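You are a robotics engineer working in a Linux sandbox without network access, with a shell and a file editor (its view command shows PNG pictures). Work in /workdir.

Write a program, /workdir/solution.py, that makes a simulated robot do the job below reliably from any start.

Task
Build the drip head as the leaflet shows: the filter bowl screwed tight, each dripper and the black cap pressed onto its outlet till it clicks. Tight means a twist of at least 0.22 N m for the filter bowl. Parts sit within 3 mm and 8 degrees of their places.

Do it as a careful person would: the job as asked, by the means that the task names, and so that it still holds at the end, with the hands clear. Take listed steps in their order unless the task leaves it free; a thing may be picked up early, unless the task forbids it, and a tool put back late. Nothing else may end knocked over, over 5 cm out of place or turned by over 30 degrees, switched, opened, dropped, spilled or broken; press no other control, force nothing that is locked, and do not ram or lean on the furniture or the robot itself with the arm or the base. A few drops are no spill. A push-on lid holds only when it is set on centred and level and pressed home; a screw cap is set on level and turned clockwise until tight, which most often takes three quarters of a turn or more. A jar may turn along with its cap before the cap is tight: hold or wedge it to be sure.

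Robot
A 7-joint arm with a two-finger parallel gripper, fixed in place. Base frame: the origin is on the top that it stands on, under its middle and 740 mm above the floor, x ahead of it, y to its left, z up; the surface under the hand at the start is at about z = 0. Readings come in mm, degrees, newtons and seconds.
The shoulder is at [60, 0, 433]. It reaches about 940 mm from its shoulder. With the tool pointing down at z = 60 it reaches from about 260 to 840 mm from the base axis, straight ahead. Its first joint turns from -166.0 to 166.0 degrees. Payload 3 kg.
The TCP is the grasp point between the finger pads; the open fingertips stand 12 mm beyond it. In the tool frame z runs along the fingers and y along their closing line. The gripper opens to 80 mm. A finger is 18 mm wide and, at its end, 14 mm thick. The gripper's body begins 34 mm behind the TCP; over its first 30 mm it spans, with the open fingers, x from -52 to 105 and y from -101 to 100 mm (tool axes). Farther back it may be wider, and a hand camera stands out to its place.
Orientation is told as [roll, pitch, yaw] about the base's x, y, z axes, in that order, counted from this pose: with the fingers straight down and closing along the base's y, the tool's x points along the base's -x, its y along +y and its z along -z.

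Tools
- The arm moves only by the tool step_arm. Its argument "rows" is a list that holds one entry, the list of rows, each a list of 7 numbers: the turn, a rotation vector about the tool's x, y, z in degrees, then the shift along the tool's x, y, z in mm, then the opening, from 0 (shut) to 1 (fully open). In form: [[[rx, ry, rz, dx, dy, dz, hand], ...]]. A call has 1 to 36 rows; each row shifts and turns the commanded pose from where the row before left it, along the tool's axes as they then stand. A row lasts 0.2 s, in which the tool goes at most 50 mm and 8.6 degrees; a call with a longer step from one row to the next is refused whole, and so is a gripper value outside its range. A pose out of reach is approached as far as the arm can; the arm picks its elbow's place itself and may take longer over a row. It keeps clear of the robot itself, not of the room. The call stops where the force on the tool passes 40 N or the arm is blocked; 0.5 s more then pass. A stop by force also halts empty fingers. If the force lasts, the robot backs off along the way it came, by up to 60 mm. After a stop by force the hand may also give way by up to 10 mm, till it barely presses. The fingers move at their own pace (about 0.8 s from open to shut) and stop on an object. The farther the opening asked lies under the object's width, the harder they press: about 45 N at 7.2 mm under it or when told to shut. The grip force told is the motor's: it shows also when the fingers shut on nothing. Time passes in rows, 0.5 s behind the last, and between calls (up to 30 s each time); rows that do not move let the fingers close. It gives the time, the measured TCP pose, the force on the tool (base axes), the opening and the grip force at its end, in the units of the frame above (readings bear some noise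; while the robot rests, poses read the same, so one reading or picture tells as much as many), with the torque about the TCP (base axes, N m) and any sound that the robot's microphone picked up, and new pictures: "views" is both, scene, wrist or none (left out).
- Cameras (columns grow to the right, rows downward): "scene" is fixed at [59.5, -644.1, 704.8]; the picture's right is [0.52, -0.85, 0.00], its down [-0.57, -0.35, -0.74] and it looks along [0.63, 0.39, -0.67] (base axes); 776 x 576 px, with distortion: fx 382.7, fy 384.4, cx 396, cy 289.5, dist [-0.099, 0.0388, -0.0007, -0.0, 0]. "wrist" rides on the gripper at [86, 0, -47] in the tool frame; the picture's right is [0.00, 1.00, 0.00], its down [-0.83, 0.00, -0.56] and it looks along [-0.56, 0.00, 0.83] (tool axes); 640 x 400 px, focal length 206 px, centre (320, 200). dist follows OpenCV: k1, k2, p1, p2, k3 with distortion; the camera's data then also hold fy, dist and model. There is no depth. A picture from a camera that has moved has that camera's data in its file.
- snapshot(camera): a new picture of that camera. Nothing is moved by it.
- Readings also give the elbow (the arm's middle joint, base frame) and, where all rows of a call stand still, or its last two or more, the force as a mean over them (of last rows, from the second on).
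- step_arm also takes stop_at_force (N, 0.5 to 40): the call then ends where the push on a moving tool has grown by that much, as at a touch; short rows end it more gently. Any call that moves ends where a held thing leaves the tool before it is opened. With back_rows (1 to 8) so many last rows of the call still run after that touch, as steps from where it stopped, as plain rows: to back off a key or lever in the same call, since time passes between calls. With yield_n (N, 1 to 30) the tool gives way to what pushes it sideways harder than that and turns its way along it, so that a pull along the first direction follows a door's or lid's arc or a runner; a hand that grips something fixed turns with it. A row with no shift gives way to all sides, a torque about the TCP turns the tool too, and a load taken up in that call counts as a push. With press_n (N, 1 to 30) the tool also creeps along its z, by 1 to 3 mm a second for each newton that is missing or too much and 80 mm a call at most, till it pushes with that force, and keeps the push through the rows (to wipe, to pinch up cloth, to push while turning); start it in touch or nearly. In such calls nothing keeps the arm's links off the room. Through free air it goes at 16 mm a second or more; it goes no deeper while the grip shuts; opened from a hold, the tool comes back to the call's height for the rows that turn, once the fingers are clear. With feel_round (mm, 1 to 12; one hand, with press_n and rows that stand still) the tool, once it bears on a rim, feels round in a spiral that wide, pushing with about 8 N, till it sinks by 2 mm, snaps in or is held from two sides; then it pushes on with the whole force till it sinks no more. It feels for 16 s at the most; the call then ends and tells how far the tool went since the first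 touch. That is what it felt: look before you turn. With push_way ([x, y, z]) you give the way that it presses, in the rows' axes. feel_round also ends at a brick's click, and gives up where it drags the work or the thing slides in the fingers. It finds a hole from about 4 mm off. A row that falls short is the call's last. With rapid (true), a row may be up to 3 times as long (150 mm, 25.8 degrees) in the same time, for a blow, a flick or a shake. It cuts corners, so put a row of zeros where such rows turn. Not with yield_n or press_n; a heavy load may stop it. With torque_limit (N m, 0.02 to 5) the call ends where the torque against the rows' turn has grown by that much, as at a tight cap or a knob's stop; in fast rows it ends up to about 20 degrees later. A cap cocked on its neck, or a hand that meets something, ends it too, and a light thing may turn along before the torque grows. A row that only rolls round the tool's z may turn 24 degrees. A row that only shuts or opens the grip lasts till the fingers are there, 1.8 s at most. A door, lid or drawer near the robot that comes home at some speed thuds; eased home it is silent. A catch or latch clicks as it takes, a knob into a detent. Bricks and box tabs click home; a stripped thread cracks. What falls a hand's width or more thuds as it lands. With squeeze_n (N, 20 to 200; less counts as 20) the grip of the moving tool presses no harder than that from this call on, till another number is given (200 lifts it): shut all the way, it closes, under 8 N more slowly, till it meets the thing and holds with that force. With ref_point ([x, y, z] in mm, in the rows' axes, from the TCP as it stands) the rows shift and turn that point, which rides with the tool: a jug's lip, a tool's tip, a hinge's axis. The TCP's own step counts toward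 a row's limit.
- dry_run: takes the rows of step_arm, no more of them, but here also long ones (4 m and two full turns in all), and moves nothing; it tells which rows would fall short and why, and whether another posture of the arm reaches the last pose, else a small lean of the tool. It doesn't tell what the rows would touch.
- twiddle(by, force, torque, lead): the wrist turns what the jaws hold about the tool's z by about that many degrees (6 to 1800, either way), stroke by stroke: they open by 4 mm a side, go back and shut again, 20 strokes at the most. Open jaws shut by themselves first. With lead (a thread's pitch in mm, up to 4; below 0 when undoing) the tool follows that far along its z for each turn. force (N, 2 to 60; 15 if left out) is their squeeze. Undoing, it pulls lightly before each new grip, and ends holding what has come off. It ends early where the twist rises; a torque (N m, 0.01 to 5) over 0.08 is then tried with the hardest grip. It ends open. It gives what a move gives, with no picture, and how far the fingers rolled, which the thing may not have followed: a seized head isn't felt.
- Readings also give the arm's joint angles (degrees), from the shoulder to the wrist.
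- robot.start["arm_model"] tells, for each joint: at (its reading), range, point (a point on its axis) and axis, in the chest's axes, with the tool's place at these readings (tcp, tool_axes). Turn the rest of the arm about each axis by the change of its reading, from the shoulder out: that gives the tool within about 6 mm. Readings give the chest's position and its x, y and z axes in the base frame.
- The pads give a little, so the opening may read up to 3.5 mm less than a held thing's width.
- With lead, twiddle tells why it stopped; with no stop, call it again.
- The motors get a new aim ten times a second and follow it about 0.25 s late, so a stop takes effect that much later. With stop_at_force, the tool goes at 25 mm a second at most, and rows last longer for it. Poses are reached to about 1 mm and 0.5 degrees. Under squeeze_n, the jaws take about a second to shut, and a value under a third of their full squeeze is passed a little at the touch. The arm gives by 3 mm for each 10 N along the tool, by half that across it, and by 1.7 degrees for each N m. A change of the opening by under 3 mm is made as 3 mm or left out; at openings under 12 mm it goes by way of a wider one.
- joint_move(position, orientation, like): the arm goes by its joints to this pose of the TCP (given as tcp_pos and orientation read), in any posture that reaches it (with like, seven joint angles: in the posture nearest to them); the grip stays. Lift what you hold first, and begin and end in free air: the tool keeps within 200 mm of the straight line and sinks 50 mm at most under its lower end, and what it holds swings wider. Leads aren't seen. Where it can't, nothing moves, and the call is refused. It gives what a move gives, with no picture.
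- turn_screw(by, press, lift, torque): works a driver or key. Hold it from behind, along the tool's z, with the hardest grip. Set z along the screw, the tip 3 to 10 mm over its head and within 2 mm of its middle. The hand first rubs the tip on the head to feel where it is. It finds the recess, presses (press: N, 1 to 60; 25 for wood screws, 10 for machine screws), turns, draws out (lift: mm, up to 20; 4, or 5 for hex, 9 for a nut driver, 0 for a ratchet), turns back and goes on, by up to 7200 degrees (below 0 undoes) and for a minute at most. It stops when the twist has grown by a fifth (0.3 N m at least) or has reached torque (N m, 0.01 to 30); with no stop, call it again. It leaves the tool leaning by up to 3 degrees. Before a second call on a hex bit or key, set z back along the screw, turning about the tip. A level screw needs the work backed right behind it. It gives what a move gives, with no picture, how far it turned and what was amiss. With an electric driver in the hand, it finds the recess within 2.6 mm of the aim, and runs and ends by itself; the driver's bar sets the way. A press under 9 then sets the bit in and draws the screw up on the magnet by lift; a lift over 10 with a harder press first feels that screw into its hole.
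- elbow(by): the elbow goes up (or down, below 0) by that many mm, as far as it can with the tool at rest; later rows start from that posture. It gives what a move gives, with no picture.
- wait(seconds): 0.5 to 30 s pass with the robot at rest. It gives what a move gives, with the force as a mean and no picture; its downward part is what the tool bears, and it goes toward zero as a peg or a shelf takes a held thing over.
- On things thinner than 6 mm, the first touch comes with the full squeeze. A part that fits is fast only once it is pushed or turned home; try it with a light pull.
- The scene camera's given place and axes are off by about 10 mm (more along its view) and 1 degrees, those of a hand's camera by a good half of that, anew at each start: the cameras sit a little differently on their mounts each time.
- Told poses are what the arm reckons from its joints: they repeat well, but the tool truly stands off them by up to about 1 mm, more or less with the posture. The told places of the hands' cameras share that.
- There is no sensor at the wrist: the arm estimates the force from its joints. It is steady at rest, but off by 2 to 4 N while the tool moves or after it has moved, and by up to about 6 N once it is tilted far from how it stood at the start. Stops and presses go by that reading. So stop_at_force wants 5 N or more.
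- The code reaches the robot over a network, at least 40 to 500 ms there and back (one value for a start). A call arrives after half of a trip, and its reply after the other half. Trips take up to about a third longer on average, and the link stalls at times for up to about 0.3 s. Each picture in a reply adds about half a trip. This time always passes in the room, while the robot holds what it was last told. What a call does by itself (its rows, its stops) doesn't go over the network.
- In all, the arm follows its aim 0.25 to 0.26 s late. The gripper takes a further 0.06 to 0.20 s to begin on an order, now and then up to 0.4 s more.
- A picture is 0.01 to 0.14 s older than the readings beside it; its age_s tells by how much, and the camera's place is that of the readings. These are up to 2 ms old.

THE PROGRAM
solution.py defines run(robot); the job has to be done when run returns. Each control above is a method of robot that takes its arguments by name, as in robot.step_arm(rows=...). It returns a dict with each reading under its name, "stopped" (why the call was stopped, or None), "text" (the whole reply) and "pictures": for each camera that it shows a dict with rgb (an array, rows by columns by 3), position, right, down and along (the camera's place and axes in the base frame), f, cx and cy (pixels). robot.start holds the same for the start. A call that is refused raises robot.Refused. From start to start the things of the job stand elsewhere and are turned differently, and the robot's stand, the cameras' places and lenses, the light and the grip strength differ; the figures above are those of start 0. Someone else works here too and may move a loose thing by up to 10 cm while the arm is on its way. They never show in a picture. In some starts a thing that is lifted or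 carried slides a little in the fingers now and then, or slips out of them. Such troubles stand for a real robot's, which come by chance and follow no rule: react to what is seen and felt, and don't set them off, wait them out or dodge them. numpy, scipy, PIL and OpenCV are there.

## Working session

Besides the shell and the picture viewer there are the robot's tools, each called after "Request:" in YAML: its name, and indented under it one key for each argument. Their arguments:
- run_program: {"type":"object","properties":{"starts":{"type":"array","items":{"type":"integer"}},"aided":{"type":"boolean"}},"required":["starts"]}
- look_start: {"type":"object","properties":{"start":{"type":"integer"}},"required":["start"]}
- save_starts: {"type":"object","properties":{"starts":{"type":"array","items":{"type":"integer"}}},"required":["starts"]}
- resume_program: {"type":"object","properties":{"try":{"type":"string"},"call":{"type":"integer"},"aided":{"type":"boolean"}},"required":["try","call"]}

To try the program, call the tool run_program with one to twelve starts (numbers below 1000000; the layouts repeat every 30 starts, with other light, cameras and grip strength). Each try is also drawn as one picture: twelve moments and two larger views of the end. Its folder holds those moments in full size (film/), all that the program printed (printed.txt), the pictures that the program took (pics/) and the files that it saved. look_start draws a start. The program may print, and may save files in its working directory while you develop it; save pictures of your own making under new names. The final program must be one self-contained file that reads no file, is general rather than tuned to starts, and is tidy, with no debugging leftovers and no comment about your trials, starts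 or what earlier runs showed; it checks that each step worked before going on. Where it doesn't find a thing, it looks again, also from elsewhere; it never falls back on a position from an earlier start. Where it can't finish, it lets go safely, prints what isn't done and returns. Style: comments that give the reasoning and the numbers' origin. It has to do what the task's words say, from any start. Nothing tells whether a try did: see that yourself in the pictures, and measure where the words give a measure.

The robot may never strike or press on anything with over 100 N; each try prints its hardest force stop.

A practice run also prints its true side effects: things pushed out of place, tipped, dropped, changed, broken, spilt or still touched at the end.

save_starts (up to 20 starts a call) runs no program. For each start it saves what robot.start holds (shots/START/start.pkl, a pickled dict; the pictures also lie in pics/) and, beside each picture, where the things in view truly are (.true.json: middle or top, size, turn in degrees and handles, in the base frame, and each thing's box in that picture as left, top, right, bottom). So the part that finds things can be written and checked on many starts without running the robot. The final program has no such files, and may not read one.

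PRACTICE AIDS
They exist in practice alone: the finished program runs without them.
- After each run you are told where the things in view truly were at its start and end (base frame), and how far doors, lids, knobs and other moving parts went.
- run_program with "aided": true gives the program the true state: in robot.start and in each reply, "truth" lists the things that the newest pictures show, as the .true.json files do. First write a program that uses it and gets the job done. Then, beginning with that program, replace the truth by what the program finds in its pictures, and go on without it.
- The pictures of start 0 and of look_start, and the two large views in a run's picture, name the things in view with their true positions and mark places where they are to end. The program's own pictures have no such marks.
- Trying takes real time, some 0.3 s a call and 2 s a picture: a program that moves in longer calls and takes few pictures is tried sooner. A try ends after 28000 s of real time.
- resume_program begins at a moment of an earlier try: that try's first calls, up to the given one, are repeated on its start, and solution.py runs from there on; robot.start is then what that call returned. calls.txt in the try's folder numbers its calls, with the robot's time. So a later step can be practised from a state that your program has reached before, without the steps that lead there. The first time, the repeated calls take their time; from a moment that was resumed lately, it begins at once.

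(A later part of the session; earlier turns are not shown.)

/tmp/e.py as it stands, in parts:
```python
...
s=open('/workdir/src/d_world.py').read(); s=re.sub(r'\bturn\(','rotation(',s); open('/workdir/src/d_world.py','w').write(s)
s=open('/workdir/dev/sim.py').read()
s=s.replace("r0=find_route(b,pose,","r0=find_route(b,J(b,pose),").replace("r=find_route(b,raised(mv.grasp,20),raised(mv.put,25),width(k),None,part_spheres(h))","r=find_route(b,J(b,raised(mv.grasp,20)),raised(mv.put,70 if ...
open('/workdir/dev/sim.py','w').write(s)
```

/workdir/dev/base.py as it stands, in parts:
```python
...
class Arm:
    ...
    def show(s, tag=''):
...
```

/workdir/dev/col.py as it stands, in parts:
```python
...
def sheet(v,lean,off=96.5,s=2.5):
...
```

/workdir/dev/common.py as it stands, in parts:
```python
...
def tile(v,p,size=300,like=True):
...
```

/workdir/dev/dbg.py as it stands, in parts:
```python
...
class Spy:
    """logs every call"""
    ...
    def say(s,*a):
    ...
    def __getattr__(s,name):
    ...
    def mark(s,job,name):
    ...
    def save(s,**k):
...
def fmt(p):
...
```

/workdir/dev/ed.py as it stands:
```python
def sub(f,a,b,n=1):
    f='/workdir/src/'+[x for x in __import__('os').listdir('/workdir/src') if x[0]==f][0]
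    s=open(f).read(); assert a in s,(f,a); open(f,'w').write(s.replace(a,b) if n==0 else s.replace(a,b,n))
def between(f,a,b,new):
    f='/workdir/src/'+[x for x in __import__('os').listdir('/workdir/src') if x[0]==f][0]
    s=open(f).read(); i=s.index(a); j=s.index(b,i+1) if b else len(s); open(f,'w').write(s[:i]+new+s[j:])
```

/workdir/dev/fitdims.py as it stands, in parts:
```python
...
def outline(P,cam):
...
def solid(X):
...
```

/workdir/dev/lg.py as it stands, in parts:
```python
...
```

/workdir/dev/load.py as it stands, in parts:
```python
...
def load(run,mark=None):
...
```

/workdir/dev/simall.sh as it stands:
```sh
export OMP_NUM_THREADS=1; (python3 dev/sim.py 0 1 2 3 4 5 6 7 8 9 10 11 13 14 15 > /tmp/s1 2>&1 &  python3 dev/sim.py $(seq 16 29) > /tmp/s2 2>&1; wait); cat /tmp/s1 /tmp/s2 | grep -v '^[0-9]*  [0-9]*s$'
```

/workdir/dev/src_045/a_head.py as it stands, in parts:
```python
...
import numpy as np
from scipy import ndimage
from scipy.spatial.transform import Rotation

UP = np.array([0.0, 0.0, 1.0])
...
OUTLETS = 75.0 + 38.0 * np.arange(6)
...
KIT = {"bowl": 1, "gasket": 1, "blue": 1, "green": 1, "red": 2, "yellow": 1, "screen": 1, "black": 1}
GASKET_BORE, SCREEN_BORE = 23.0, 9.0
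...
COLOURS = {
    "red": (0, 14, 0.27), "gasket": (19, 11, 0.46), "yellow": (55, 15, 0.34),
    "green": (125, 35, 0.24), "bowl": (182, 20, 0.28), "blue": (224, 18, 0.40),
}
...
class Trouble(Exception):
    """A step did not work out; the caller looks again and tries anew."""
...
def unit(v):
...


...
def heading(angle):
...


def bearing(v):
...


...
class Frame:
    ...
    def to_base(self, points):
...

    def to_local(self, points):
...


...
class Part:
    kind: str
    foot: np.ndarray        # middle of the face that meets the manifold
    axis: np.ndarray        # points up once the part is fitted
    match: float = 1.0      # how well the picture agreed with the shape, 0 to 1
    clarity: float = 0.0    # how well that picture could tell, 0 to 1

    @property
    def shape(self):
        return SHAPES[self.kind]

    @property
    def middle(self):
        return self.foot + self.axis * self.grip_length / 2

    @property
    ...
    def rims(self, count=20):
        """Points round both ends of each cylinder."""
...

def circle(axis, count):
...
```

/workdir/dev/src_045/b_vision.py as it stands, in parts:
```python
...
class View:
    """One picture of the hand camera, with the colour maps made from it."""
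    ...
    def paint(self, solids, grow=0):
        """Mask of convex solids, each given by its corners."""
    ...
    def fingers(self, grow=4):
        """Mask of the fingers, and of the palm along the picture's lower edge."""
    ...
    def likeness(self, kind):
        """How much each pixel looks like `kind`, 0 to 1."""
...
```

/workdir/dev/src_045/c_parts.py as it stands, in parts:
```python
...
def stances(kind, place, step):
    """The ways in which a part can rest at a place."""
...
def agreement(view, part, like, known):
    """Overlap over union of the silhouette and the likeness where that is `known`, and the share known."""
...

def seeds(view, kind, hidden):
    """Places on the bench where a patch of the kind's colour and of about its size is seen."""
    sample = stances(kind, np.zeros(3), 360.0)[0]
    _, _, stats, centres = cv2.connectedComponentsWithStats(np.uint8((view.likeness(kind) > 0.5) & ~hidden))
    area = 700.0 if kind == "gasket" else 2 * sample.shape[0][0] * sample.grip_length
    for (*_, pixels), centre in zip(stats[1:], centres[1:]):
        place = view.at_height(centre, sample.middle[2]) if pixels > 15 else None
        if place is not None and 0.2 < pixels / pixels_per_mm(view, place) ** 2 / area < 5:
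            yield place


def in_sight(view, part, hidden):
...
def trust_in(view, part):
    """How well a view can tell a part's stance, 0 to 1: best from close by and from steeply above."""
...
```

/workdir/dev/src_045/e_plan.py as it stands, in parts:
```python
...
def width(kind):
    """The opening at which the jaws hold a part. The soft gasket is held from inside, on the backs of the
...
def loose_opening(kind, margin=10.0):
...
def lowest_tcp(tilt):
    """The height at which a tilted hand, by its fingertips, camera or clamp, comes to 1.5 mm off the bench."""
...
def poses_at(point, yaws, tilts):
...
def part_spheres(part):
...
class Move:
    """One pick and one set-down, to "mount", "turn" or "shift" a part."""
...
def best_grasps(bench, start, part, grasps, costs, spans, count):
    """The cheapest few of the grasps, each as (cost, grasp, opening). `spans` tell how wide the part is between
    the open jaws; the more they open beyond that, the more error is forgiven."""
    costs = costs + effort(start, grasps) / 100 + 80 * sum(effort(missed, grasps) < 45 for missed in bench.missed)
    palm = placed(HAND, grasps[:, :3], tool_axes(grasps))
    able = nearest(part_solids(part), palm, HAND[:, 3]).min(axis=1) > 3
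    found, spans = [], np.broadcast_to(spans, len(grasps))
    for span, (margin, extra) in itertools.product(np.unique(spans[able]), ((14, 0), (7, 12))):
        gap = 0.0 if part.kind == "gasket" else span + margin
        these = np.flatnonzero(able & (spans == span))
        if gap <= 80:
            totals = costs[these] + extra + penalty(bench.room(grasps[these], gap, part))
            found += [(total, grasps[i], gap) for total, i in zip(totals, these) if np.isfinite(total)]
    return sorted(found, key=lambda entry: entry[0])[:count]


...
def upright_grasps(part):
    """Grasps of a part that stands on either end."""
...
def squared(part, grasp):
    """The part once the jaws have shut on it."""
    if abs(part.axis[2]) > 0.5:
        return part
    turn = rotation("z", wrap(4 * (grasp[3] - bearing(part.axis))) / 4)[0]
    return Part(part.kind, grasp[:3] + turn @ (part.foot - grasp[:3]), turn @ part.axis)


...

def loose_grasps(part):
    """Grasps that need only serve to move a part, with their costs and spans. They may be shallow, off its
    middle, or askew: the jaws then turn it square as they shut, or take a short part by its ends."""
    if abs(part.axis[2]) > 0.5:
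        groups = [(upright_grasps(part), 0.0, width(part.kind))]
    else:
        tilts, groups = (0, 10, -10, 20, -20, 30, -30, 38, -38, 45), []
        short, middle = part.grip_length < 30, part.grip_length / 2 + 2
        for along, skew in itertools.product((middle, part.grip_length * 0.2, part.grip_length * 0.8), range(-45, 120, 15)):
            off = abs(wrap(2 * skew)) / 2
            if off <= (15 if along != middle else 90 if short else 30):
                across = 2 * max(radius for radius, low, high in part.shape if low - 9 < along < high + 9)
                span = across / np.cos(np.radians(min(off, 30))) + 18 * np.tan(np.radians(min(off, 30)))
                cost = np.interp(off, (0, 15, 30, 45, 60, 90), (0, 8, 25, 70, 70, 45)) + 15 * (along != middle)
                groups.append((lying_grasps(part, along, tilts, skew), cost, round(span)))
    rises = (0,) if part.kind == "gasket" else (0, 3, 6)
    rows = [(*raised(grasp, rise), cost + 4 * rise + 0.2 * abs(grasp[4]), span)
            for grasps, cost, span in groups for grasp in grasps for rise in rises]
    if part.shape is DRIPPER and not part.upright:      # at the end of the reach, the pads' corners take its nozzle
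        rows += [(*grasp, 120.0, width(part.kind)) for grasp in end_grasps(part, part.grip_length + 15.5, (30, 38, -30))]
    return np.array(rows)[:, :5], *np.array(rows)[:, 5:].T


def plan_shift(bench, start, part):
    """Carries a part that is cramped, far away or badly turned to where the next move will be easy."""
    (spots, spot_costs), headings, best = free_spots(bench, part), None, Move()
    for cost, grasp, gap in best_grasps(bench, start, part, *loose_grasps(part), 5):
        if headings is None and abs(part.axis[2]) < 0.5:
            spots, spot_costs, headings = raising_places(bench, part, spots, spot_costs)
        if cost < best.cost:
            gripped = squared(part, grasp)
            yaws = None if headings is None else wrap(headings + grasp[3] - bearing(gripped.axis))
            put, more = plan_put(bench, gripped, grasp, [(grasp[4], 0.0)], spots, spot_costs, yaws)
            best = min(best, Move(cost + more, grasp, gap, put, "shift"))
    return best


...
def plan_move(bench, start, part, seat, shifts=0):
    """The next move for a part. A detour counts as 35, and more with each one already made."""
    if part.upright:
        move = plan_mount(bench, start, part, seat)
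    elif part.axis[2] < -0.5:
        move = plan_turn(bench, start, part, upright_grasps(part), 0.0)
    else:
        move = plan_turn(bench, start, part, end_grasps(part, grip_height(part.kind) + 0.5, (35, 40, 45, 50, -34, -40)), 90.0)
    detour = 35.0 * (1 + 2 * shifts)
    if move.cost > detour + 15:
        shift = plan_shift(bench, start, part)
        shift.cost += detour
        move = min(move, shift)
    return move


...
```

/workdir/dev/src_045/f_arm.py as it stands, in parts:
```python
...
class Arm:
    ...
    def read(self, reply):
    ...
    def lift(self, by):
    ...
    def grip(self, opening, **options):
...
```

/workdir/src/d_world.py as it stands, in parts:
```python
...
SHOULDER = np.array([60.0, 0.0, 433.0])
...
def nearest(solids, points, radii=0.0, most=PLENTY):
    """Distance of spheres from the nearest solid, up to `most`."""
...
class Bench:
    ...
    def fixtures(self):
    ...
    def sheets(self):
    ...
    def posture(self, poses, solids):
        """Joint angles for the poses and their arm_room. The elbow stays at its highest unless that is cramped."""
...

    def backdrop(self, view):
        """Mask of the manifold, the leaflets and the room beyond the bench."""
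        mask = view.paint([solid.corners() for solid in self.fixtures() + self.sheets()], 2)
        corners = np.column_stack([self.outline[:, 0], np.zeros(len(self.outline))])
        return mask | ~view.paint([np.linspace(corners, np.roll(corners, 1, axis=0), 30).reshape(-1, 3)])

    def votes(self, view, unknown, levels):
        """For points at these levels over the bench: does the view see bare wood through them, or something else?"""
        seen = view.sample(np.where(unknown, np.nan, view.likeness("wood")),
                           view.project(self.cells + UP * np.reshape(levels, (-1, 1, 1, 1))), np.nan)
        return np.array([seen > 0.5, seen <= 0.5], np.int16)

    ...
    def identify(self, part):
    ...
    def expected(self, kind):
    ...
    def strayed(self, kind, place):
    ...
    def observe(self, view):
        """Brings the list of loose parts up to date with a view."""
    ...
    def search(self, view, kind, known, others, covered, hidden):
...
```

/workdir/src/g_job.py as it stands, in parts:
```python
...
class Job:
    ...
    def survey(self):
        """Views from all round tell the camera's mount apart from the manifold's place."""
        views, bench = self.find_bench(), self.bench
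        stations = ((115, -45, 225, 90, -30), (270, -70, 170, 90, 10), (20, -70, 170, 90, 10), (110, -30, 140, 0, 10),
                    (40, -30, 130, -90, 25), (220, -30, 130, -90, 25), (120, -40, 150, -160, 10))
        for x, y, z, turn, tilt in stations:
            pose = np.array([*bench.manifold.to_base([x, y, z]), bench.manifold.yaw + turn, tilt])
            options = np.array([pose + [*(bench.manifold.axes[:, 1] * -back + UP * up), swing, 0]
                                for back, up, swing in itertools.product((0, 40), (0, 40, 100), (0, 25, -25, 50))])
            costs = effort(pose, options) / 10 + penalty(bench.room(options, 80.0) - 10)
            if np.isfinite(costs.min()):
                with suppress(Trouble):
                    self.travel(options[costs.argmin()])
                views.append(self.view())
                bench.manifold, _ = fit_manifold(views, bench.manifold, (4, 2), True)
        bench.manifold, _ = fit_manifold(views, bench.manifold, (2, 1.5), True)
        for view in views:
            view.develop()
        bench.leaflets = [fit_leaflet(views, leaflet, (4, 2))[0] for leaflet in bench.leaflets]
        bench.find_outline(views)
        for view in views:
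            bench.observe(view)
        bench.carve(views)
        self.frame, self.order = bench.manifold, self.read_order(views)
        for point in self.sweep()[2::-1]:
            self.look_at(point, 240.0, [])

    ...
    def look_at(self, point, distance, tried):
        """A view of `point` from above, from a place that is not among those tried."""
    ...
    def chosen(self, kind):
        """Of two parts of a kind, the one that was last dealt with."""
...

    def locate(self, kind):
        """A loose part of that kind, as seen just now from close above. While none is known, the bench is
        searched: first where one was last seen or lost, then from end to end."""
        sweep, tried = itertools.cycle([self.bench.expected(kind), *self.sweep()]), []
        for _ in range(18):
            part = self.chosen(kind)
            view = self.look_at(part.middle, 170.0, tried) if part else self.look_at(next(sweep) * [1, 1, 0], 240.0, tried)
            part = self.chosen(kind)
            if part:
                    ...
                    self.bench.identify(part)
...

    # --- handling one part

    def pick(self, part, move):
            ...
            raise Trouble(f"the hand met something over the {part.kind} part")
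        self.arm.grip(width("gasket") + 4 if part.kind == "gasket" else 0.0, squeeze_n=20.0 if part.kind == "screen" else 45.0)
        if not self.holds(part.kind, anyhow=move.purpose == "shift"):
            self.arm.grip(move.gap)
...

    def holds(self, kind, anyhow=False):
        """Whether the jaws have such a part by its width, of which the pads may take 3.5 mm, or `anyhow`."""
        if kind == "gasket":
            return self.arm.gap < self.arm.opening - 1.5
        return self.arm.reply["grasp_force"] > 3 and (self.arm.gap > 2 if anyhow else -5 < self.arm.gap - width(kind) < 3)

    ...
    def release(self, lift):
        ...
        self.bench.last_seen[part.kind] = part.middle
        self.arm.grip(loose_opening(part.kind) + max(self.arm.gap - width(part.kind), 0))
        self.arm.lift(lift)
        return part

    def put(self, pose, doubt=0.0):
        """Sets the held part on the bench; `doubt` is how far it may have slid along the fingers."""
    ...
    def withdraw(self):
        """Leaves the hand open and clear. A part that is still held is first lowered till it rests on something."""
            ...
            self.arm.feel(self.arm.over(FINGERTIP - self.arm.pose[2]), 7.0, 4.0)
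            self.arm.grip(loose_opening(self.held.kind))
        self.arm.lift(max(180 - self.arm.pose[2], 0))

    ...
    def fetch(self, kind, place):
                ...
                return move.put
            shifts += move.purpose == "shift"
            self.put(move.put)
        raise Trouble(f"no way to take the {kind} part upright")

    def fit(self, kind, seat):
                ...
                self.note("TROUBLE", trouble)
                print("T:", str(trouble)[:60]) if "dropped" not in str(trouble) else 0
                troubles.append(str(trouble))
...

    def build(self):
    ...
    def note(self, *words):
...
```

```bash
cd /workdir && python3 dev/lg.py 046_start65 -n | grep -B2 -A4 "left the" | head -8 | cut -c1-170; n=$(python3 dev/lg.py 046_start65 | grep -m1 "left the" | cut -d' ' -f1 | tr -d '#'); python3 dev/lg.py 046_start65 $((n-4)) $((n+5)) -t | cut -c1-140; cat dev/state.py dev/res.py; grep MARK runs/046_start64/log.txt | tr '\n' ' '
```

```text
(232) MARK step4 call 232
(235) PLAN red(382.7,727.1,10.0|67 m0.95 c1.00) [383.4 728.9 15.4 247.5 10.0] 34.0 [519.2 476.7 15.5 120.0 10.0] 56 shift
#244 joint_move   [435.1 633.5 39.3] [0.8 4.0 -160.2] F [0.3 -1.6 -0.8] gap 0.0 22.7 stopped: the held thing left the tool 
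(244) TROUBLE a move ended early: the held thing left the tool 
(263) PLAN red(279.7,707.8,10.0|-100 m0.95 c1.00) [279.4 705.9 14.0 -99.7 0.0] 34.0 [519.2 476.7 14.2 -60.0 0.0] 56 shift
(283) PLAN red(515.8,478.0,10.0|-60 m0.96 c1.00) [519.0 472.3 16.4 -59.8 50.0] 34.0 [524.0 478.4 18.3 -180.0 -34.0] 14 turn
(304) PLAN red(520.0,478.6,10.0|up m0.97 c1.00) [520.0 478.6 16.0 -180.0 0.0] 34.0 [277.1 585.6 52.2 184.5 0.0] 7 mount
(325) touch 46.3
#240 9 {stop_at_force: 10.0} t448.8 [383.2 728.1 15.9] [0.0 10.0 -112.6] F [-1.3 -1.9 -1.0] T [0.08 -0.09 -0.18] gap 34.0 0.0
#241 1 {squeeze_n: 45.0} t449.9 [383.2 727.9 15.2] [0.0 10.0 -112.6] F [-2.2 -1.7 -1.0] T [0.08 -0.15 -0.16] gap 19.0 30.2 
#242 2  t451.1 [383.1 728.0 35.6] [0.0 10.0 -112.6] F [0.1 -1.0 -2.2] T [0.18 0.08 -0.18] gap 19.0 29.9
#243 joint_move   t452.6 [410.6 676.9 37.4] [-0.5 5.8 -137.8] F [-1.5 -0.9 -1.0] T [0.07 -0.1 -0.13] gap 19.0 30.2
#244 joint_move   t454.2 [435.1 633.5 39.3] [0.8 4.0 -160.2] F [0.3 -1.6 -0.8] T [0.17 -0.01 -0.14] gap 0.0 22.7 stopped: the held thing lef
TROUBLE a move ended early: the held thing left the tool 
#245 3  t455.5 [435.0 633.7 78.8] [0.8 4.1 -160.1] F [-0.7 -0.5 -1.6] T [0.17 -0.02 -0.12] gap 0.0 22.8
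#246 1  t456.8 [435.0 633.7 78.6] [0.8 4.0 -160.1] F [-0.8 -0.5 -1.6] T [0.17 -0.03 -0.11] gap 20.0 0.0 
#247 joint_move   t459.2 [218.2 671.0 111.9] [0.1 14.8 -149.9] F [-0.6 -1.1 -0.8] T [0.2 -0.14 -0.17] gap 20.0 0.1
#248 snap 38
#249 joint_move   t462.9 [185.7 580.7 171.9] [-0.2 15.1 150.2] F [-1.1 -0.9 -1.1] T [0.1 -0.28 -0.18] gap 20.0 0.0
"""python3 dev/state.py RUN MARK -> dev/st.py (embedded state for resume)"""
import sys,pickle,base64,zlib
D=pickle.load(open(f'/workdir/runs/{sys.argv[1]}/log.pkl','rb'))
m=D['marks'][sys.argv[2]]
open('/workdir/dev/st.py','w').write('STATE=%r\n'%base64.b64encode(zlib.compress(pickle.dumps(m))))
print('call',m[0])
def run(robot):
    spy=Spy(robot); job=restore(spy)
    try:
        steps = [("gasket", (0, 0, DECK)), ("screen", (0, 0, DECK)), ("bowl", (0, 0, DECK + 4))]+[(kind, (x, 0, DECK)) for kind, x in zip(job.order, OUTLETS)]
        for kind, seat in steps[len(job.bench.fitted):][:NSTEPS]:
            spy.mark(job, "step%d" % len(job.bench.fitted)); job.fit(kind, np.array(seat, float))
        print('DONE')
    except Trouble as t: print('FAIL',t)
    except Exception: print(traceback.format_exc()[-500:])
    print('calls',spy.n,'clock',spy.last['clock'],'cpu',round(time.process_time()-spy.t0))
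    spy.save()
MARK step0 call 40 MARK hover_gasket_0 call 59 MARK step1 call 68 MARK hover_screen_0 call 86 MARK step2 call 93 MARK hover_bowl_0 call 135 MARK step3 call 189 MARK hover_blue_75 call 224 MARK step4 call 229 MARK hover_red_113 call 262 MARK step5 call 266 MARK hover_black_151 call 283 MARK step6 call 288 MARK hover_yellow_189 call 348 MARK step7 call 353 MARK hover_red_227 call 414 MARK step8 call 419 MARK hover_green_265 call 465 MARK end call 469 Traceback (most recent call last):
  File "/workdir/dev/lg.py", line 15, in <module>
    print(l[:420])
    ~~~~~^^^^^^^^^
BrokenPipeError: [Errno 32] Broken pipe
```

```bash
cd /workdir && cat > dev/rolls.py <<'E'
import glob,re,sys,numpy as np
for d in sorted(glob.glob('/workdir/runs/*')):
    if int(d.split('/')[-1][:3])<int(sys.argv[1]): continue
    try: L=open(d+'/log.txt').read().split('\n')
    except: continue
    pend=None; prev=None
    for l in L:
        if l.startswith(('PLAN','NO WAY')):
            m=re.search(r'(\w+)\((.*?),(.*?),(.*?)\|(\S+)',l); kind=m.group(1); q=np.array([float(m.group(2)),float(m.group(3))]); was=m.group(5)
            if pend: print(d.split('/')[-1],*pend[2:],'-> moved',np.linalg.norm(q-pend[0]).round(),np.linalg.norm(q-pend[1]).round(),was); pend=None
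            purpose=l.split()[-1]
        m=re.search(r' t(\d+\.\d) \[(.*?)\] \[(.*?)\]',l)
        if not m: continue
        p=np.array([float(x) for x in m.group(2).split(',')])
        if 'left the tool' in l: pend=(p[:2],prev[:2],kind,purpose,was,'z',prev[2],p[2],'tilt',m.group(3).split(',')[1])
        prev=p
E
python3 dev/rolls.py 42
```

```text
042_start12 bowl turn 73 z 47.3 76.1 tilt  34.9 -> moved 47.0 46.0 72
042_start14 blue mount up z 53.0 65.1 tilt  -19.4 -> moved 17.0 51.0 up
042_start19 red mount up z 35.3 77.9 tilt  -0.2 -> moved 2.0 2.0 up
042_start26 yellow turn -104 z 38.2 38.0 tilt  0.1 -> moved 21.0 21.0 158
042_start6 green turn -130 z 57.4 58.8 tilt  -33.1 -> moved 21.0 22.0 -63
043_start33 green mount up z 119.9 119.9 tilt  0.2 -> moved 9.0 8.0 -103
043_start38 yellow turn -62 z 47.8 41.4 tilt  -14.6 -> moved 85.0 95.0 145
043_start6 bowl mount up z 129.4 186.9 tilt  -0.2 -> moved 85.0 84.0 7
045_start40 bowl mount up z 129.3 185.5 tilt  -0.2 -> moved 102.0 101.0 -30
045_start40 bowl mount up z 74.0 129.9 tilt  -0.1 -> moved 88.0 87.0 1
045_start47 blue shift 21 z 50.5 50.1 tilt  -0.3 -> moved 82.0 82.0 177
045_start55 blue turn -59 z 47.8 46.9 tilt  0.1 -> moved 6.0 6.0 175
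045_start55 blue turn -69 z 48.1 48.0 tilt  23.9 -> moved 24.0 24.0 116
045_start55 yellow turn -40 z 47.4 47.4 tilt  0.1 -> moved 27.0 27.0 10
045_start55 red turn -19 z 48.0 47.0 tilt  0.0 -> moved 18.0 17.0 96
045_start55 red turn 96 z 47.4 42.3 tilt  12.1 -> moved 45.0 42.0 160
046_start60 blue turn -110 z 48.4 45.2 tilt  -5.6 -> moved 43.0 41.0 -142
046_start63 red turn -80 z 47.8 33.0 tilt  49.8 -> moved 210.0 207.0 64
046_start63 red shift 64 z 48.7 45.0 tilt  5.7 -> moved 192.0 195.0 up
046_start63 green turn -139 z 47.7 48.1 tilt  -33.7 -> moved 1.0 53.0 up
046_start65 red shift 67 z 37.4 39.3 tilt  4.0 -> moved 172.0 134.0 -100
046_start65 yellow turn -58 z 47.5 48.0 tilt  -0.1 -> moved 44.0 44.0 -58
046_start65 yellow turn -58 z 47.7 45.7 tilt  0.6 -> moved 44.0 46.0 -116
046_start67 red mount up z 121.1 120.6 tilt  -0.1 -> moved 85.0 41.0 -120
046_start67 red turn -120 z 48.4 41.5 tilt  -16.8 -> moved 45.0 51.0 -131
046_start69 bowl mount up z 73.0 128.9 tilt  0.1 -> moved 79.0 79.0 98
046_start71 red turn -40 z 47.5 48.2 tilt  -33.9 -> moved 73.0 68.0 -118
```

```bash
cd /workdir && python3 - <<'E'
exec(open('/workdir/dev/ed.py').read())
sub('a','from scipy import ndimage\n','from scipy import ndimage, optimize\n')
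sub('a','''    clarity: float = 0.0    # how well that picture could tell, 0 to 1
''','''    clarity: float = 0.0    # how well that picture could tell, 0 to 1
    askew: bool = False     # it has fallen onto or against something
''')
sub('c','''def seeds(view''','''def fit_askew(kind, place, views, knowns, solids):
    """A part in any stance near `place` and outside the solids, fitted to its silhouettes in several views."""
    half = Part(kind, place, UP).grip_length / 2

    def posed(values):
        axis = heading(values[3]) * np.cos(values[4]) + UP * np.sin(values[4])
        part = Part(kind, values[:3] - axis * half, axis, clarity=1.0, askew=True)
        part.match = np.mean([agreement(view, part, view.likeness(kind), known)[0] for view, known in zip(views, knowns)])
        return part

    def fault(values):
        part = posed(values)
        points = part_spheres(part)[:, :3]
        return -part.match - min(nearest(solids, points, most=0.0).min(), points[:, 2].min(), 0) / 100

    bounds = [(place[0] - 30, place[0] + 30), (place[1] - 30, place[1] + 30), (0, 60 + 2 * half), (-200, 200), (-1.6, 1.6)]
    return posed(optimize.differential_evolution(fault, bounds, popsize=10, maxiter=60, polish=False, seed=0).x)


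def seeds(view''')
between('d','    def backdrop(','    def votes(','''    def backdrop(self, view, manifold=True):
        """Mask of the manifold, the leaflets and the room beyond the bench."""
        mask = view.paint([solid.corners() for solid in self.fixtures() * manifold + self.sheets()], 2)
        corners = np.column_stack([self.outline[:, 0], np.zeros(len(self.outline))])
        return mask | ~view.paint([np.linspace(corners, np.roll(corners, 1, axis=0), 30).reshape(-1, 3)])

''')
open('/workdir/src/d_world.py','a').write('''
    def explained(self, view):
        """Mask of where no fallen part can show."""
        parts = [part for part in self.fitted + self.loose if part.match > 0.72]
        return view.fingers() | view.paint([rim for part in parts for rim in part.rims()], 3) | self.backdrop(view, False)

    def stray_patch(self, view, kind):
        """Where the view shows the colour of a missing part, but no part in one of the usual stances."""
        if kind in COLOURS and sum(part.kind == kind and part.match > 0.72 for part in self.fitted + self.loose) < KIT[kind]:
            places = [place for place in seeds(view, kind, self.explained(view)) if self.strayed(kind, place) < 250]
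            return min(places, key=lambda place: self.strayed(kind, place), default=None)
        return None
''')
between('g','    def locate(','    # --- handling one part','''    def examine(self, kind, place):
        """Looks from three sides at a patch of a part's colour; gives the part if it lies askew there."""
        tried, views = [], []
        for _ in range(3):
            views.append(self.look_at(place, 170.0, tried))
            place = self.bench.stray_patch(views[-1], kind)
            if place is None:
                return None
        # The manifold may be before or behind the part, so its pixels count half.
        knowns = [np.float32(~self.bench.explained(view) * np.maximum(1 - self.bench.backdrop(view) / 2, view.likeness(kind)))
                  for view in views]
        part = fit_askew(kind, place, views, knowns, self.bench.fixtures())
        self.note("ASKEW", fmt(part), part.axis.round(2))
        if part.match < 0.55:
            return None
        self.bench.loose = [other for other in self.bench.loose if other.kind != kind or other.match > 0.72] + [part]
        return part

    def locate(self, kind):
        """A loose part of that kind, as seen just now from close above. While none is known, the bench is
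        searched: first where one was last seen or lost, then from end to end."""
        sweep, tried, part = itertools.cycle([self.bench.expected(kind), *self.sweep()]), [], self.chosen(kind)
        if part and kind in self.bench.last_seen and self.bench.strayed(kind, part.middle) > 20:
            part = None
        for _ in range(18):
            view = self.look_at(part.middle, 170.0, tried) if part else self.look_at(next(sweep) * [1, 1, 0], 240.0, tried)
            part, stray = self.chosen(kind), self.bench.stray_patch(view, kind)
            wanted = 0.8 - 0.03 * len(tried)        # a cramped place may allow no good view
            if part and part.match > wanted and trust_in(view, part) > wanted and in_sight(view, part, view.fingers()):
                break
            if stray is not None and (part := self.examine(kind, stray)):
                break
            part = self.chosen(kind)
        else:
            raise Trouble(f"the {kind} part was not found")
        self.bench.identify(part)
        return part

''')
sub('g','''        self.arm.grip(width("gasket") + 4 if part.kind == "gasket" else 0.0, squeeze_n=20.0 if part.kind == "screen" else 45.0)
''','''        gently = part.kind == "screen" or part.kind == "gasket" and part.askew
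        self.arm.grip(0.0 if move.gap else width("gasket") + 4, squeeze_n=20.0 if gently else 45.0)
''')
sub('g','''        if kind == "gasket":
            return self.arm.gap < self.arm.opening - 1.5
        return self.arm.reply["grasp_force"] > 3 and (self.arm.gap > 2 if anyhow''','''        if self.arm.opening > 0:    # from inside
            return self.arm.gap < self.arm.opening - 1.5
        return self.arm.reply["grasp_force"] > 3 and (self.arm.gap > 0.4 if anyhow''')
sub('g','''        self.arm.grip(loose_opening(part.kind) + max(self.arm.gap - width(part.kind), 0))
''','''        self.arm.grip(loose_opening("gasket") if self.arm.opening > 0 else max(self.arm.gap, width(part.kind)) + 10)
''')
sub('g','''            self.arm.grip(loose_opening(self.held.kind))
        self.arm.lift(max(180''','''            with suppress(Trouble):
                self.release(0)
        self.arm.lift(max(180''')
sub('g','''            shifts += move.purpose == "shift"
            self.put(move.put)
''','''            shifts += move.purpose == "shift"
            self.put(move.put, 18.0 * part.askew)
''')
# planner
sub('e','gap = 0.0 if part.kind == "gasket" else span + margin','gap = 0.0 if part.kind == "gasket" and not part.askew else span + margin')
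sub('e','''    if abs(part.axis[2]) > 0.5:
        return part
''','''    if abs(part.axis[2]) > 0.5 or part.kind == "gasket":
        return part
''')
between('e','def loose_grasps(','        tilts, groups = (0, 10','''def wall_grasps(ring):
    """Pinches of the gasket's wall, where that runs about level."""
    spokes = circle(ring.axis, 24)
    return np.vstack([poses_at(ring.middle + spoke * (GASKET_BORE + 2.5) + UP * 6.3, bearing(run) + np.array([0, 180]), (0, 15, -15, 30))
                      for spoke, run in zip(spokes, np.cross(ring.axis, spokes)) if abs(run[2]) < 0.4 and spoke[2] > -0.3])


def loose_grasps(part):
    """Grasps that need only serve to move a part, with their costs and spans. They may be shallow, off its
    middle, or askew: the jaws then turn it square as they shut, or take a short part by its ends."""
    if part.kind == "gasket" and part.askew:
        groups = [(wall_grasps(part), 0.0, 8.0)]
    elif abs(part.axis[2]) > 0.9:
        groups = [(upright_grasps(part), 0.0, width(part.kind))]
    else:
''')
sub('e','''    rises = (0,) if part.kind == "gasket" else (0, 3, 6)
''','''    rises = (0,) if part.kind == "gasket" and not part.askew else (0, 3, 6)
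''')
sub('e','''for grasp in grasps for rise in rises]''','''for grasp in grasps for rise in rises if grasp[2] + rise >= lowest_tcp(grasp[4])]''')
sub('e','''    for cost, grasp, gap in best_grasps(bench, start, part, *loose_grasps(part), 5):
''','''    (grasps, costs, spans), found = loose_grasps(part), []
    for aside in (0, 4, -4, 7.5, -7.5):     # where it must, the edge of the pads will do
        found = found or best_grasps(bench, start, part, grasps + np.pad(heading(grasps[:, 3]), ((0, 0), (0, 2))) * aside,
                                     costs + 10 * abs(aside), spans, 5)
    for cost, grasp, gap in found:
''')
sub('e','''    if part.upright:
        move = plan_mount''','''    if part.askew:
        move = Move()
    elif part.upright:
        move = plan_mount''')
E
cat > /tmp/r.py <<'E'
exec(open('/workdir/dev/load.py').read())
D,st,b,lens=load('046_start65','end')
p=[p for p in b.loose if p.kind=='red'][0]; t=time.time(); print(fmt(p),b.manifold.to_local(p.middle),np.hypot(*(p.middle-SHOULDER)[:2]))
for back in (0,3,6,10):
    q=Part(p.kind,p.foot-unit((p.middle-SHOULDER)*[1,1,0])*back,p.axis)
    m=plan_shift(b,st['pose'],q); print(back,m.cost,m.grasp,m.gap,time.time()-t)
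E
OMP_NUM_THREADS=1 python3 /tmp/r.py
```

```text
red(490.9,732.8,10.0|-27 m0.95 c1.00) [  45.80673976 -250.78106168    9.83757185] 850.0838521749398
0 inf None 0.0 0.9540755748748779
3 190.36574571967185 [487.75218809 722.59229535  22.82531755 242.70612365  30.        ] 47.0 2.2187085151672363
6 154.21547960811776 [487.83633274 723.11666928  22.82531755 242.70612365  30.        ] 47.0 3.0448241233825684
10 113.82418333412059 [487.64282257 723.22339037  22.82531755 242.70612365  30.        ] 47.0 3.715710401535034
```

```bash
cd /workdir && cat > /tmp/r.py <<'E'
exec(open('/workdir/dev/load.py').read())
D,st,b,lens=load('046_start65','end')
for tilt in (20,30,35,38,42,45,50):
    o=[]
    for z in (17,23):
        r=np.arange(780,870,1.); P=np.array([[*(SHOULDER+heading(59.5)*x)[:2],z,242.7,tilt] for x in r])
        j,room=b.posture(P,[]); ok=room.min(1)>1.5; o.append((r[ok].max(),j[ok][-1].round()))
    print(tilt,*o)
E
OMP_NUM_THREADS=1 python3 /tmp/r.py
```

```text
20 (np.float64(827.0), array([  58.,   94.,    5.,   30.,   -4.,   36., -183.])) (np.float64(829.0), array([  58.,   93.,    5.,   31.,   -4.,   36., -183.]))
30 (np.float64(841.0), array([  59.,   95.,    1.,   32.,    2.,   22., -186.])) (np.float64(844.0), array([  59.,   96.,    1.,   31.,    3.,   24., -186.]))
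35 (np.float64(845.0), array([  58.,   97.,    3.,   32.,    0.,   16., -186.])) (np.float64(848.0), array([  58.,   97.,    3.,   31.,    0.,   17., -186.]))
38 (np.float64(846.0), array([  58.,   97.,    5.,   33.,   -1.,   12., -186.])) (np.float64(849.0), array([  58.,   97.,    5.,   33.,   -1.,   13., -186.]))
42 (np.float64(846.0), array([  58.,   98.,    4.,   34.,    2.,    6., -189.])) (np.float64(849.0), array([  58.,   97.,    4.,   34.,    3.,    7., -189.]))
45 (np.float64(844.0), array([  58.,   98.,    5.,   36.,    5.,    1., -192.])) (np.float64(847.0), array([  58.,   97.,    5.,   37.,    5.,    2., -192.]))
50 (np.float64(837.0), array([  55.,   97.,    8.,   41.,  -12.,   -7., -180.])) (np.float64(842.0), array([  56.,   98.,    9.,   39.,   -6.,   -6., -186.]))
```

```bash
cd /workdir && python3 - <<'E'
exec(open('/workdir/dev/ed.py').read())
sub('e','(0, 10, -10, 20, -20, 30, -30, 38, -38, 45)','(0, 10, -10, 20, -20, 30, -30, 34, 38, -38, 45)')
E
cat > /tmp/r.py <<'E'
exec(open('/workdir/dev/load.py').read())
D,st,b,lens=load('046_start65','end')
p=[p for p in b.loose if p.kind=='red'][0]; t=time.time()
m=plan_shift(b,st['pose'],p); print(m.cost,m.grasp,m.gap,time.time()-t)
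D,st,b,lens=load('045_start43','step0'); b.last_seen['gasket']=b.manifold.to_base([-108,-141,0]); b.loose=[p for p in b.loose if p.kind!='gasket']; V=[]
for i in range(17,36):
    e=D['log'][i]; v=View(e['pic'],e['gap'],lens); b.observe(v); s=b.stray_patch(v,'gasket')
    if s is not None: V.append((np.linalg.norm(v.place-s),i,v,s))
print([(round(d),i,s.round()[:2].tolist()) for d,i,v,s in V]); V.sort(key=lambda x:x[0]); views=[x[2] for x in V[:3]]
knowns = [np.float32(~b.explained(view) * np.maximum(1 - b.backdrop(view) / 2, view.likeness('gasket'))) for view in views]
t=time.time(); p=fit_askew('gasket',V[0][3],views,knowns,b.fixtures()); print(fmt(p),p.axis,time.time()-t); b.loose.append(p)
m=plan_move(b,st['pose'],p,b.manifold.origin); print(m,time.time()-t)
sheet([tile(v,p) for v in views],3)
E
OMP_NUM_THREADS=1 python3 /tmp/r.py
```

```text
inf None 0.0 1.1330513954162598
[(226, 17, [538.0, 480.0]), (226, 18, [532.0, 483.0]), (368, 22, [538.0, 484.0]), (270, 23, [523.0, 498.0]), (296, 25, [536.0, 481.0]), (252, 26, [544.0, 476.0]), (307, 30, [537.0, 497.0]), (228, 31, [536.0, 482.0]), (226, 32, [547.0, 479.0]), (227, 35, [538.0, 480.0])]
gasket(533.5,479.9,27.4|-112 m0.70 c1.00) [-0.36121734 -0.87847899 -0.31272463] 3.7811310291290283
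Move(cost=np.float64(226.74289316937578), grasp=array([516.82294893, 479.29879021,  62.80561645, 151.97277073,
        15.        ]), gap=np.float64(15.0), put=array([495.34915356, 561.80685494,  62.30999737,  74.32449782,
        15.        ]), purpose='shift') 4.057426929473877
```

```bash
cd /workdir && cat > /tmp/r.py <<'E'
exec(open('/workdir/dev/load.py').read())
D,st,b,lens=load('046_start65','end')
p=[p for p in b.loose if p.kind=='red'][0]
g,c,s=loose_grasps(p); g=g+np.pad(heading(g[:,3]),((0,0),(0,2)))*7.5
r=b.room(g,47.,p); ok=r[:,3]>1.5
for a,x in zip(g[ok],r[ok]): print(a.round(),x.round())
E
OMP_NUM_THREADS=1 python3 /tmp/r.py | head -30
```

```text
[486. 728.  20. 213.  38.] [ 30.  30. -24.   2.]
[486. 728.  23. 213.  38.] [ 30.  30. -10.   6.]
[486. 728.  17. 213.  45.] [ 30.  30. -30.   3.]
[486. 728.  20. 213.  45.] [ 30.  30. -28.   5.]
[486. 728.  23. 213.  45.] [ 30.  30. -27.   6.]
[488. 726.  23. 228.  30.] [ 30.  30. -10.   5.]
[488. 726.  17. 228.  34.] [ 30.  30. -11.   5.]
[488. 726.  20. 228.  34.] [30. 30. -5.  8.]
[488. 726.  23. 228.  34.] [30. 30. -6. 10.]
[488. 726.  17. 228.  38.] [ 30.  30. -21.   5.]
[488. 726.  20. 228.  38.] [ 30.  30. -19.   6.]
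[488. 726.  23. 228.  38.] [ 30.  30. -17.   7.]
[488. 726.  17. 228.  45.] [ 30.  30. -40.   3.]
[488. 726.  20. 228.  45.] [ 30.  30. -39.   4.]
[488. 726.  23. 228.  45.] [ 30.  30. -39.   6.]
[489. 725.  20. 243.  30.] [ 30.  30. -14.   4.]
[489. 725.  23. 243.  30.] [30. 30. -1.  8.]
[489. 725.  17. 243.  34.] [ 30.  30. -11.   7.]
[489. 725.  20. 243.  34.] [30. 30. -9.  9.]
[489. 725.  23. 243.  34.] [30. 30. -3.  9.]
[489. 725.  17. 243.  38.] [ 30.  30. -21.   6.]
[489. 725.  20. 243.  38.] [ 30.  30. -19.   8.]
[489. 725.  23. 243.  38.] [ 30.  30. -17.  10.]
[489. 725.  17. 243.  45.] [ 30.  30. -42.   3.]
[489. 725.  20. 243.  45.] [ 30.  30. -42.   5.]
[489. 725.  23. 243.  45.] [ 30.  30. -39.   7.]
[491. 725.  20. 258.  45.] [ 30.  30. -11.   5.]
[491. 725.  23. 258.  45.] [30. 30. -4.  7.]
```

```bash
cd /workdir && cat > dev/drop.py <<'E'
class Dropper(Spy):
    """test harness: lets go of the held part now and then, mostly near the manifold"""
    def arm_up(s,job,most):
        s.job=job; s.left=most; s.gone=None; s.rng=np.random.default_rng(int(s.start['pictures']['wrist']['rgb'].sum()))
    def maybe(s,o,weight):
        job=s.job
        if job.held is None or job.held is s.gone or o['stopped'] or s.left<=0: return o
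        k=job.held.kind; at=job.bench.manifold.to_local(np.array(o['tcp_pos'])).round()
        near=-75<at[0]<300 and abs(at[1])<50; seat=abs(at[1])<4 and min(abs(at[0]-np.append(OUTLETS,0)))<4
        if s.rng.random()>weight*(PSEAT if seat else PNEAR if near else PFAR)*DROP.get(k,1): return o
        s.left-=1; s.gone=job.held
        s.say('DROP',k,at); print('DROP',k,*at.astype(int))
        go=Spy.__getattr__(s,'step_arm')
        go(rows=[[[0,0,0,0,0,0,0. if job.arm.opening>0 else min(width(k)+22,80)/80]]]); o=dict(go(rows=[[[0,0,0,0,0,0,job.arm.opening/80]]*2]))
        o['stopped']='dropped'; return o
    def joint_move(s,**kw):
        job=s.job
        if job.held is not None and s.left>0 and job.held is not s.gone:    # an extra halt on the last stride to the seat
            a,b=np.array(s.last['tcp_pos']),np.array(kw['position'])
            if np.linalg.norm((a-b)[:2])>30 and abs(job.bench.manifold.to_local(b)[1])<4:
                o=s.maybe(Spy.__getattr__(s,'joint_move')(**dict(kw,position=(a+(b-a)*s.rng.uniform(.3,.85)).tolist())),1)
                if o['stopped']: return o
        return s.maybe(Spy.__getattr__(s,'joint_move')(**kw),1)
def run(robot):
    spy=Dropper(robot); job=Job(spy); spy.arm_up(job,6)
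    try:
        try: job.build(); print('DONE')
        except Trouble as t: print('FAIL',t)
        if job.bench: spy.mark(job,'end')
        job.withdraw()
    except Exception: print(traceback.format_exc()[-500:])
    print('calls',spy.n,'clock',spy.last['clock'],'cpu',round(time.process_time()-spy.t0))
    spy.save()
DROP=dict(gasket=.8,screen=.5); PSEAT,PNEAR,PFAR=.05,.4,.004
E
sed -i 's/print("T:", str(trouble)\[:60\]) if "dropped" not in str(trouble) else 0/print("T:", str(trouble)[:48]) if "dropped" not in str(trouble) and str(trouble) not in troubles else 0/' src/g_job.py; python3 dev/build.py dev/dbg.py dev/drop.py; bash dev/simall.sh | grep -c FAIL
```

```text
0
```

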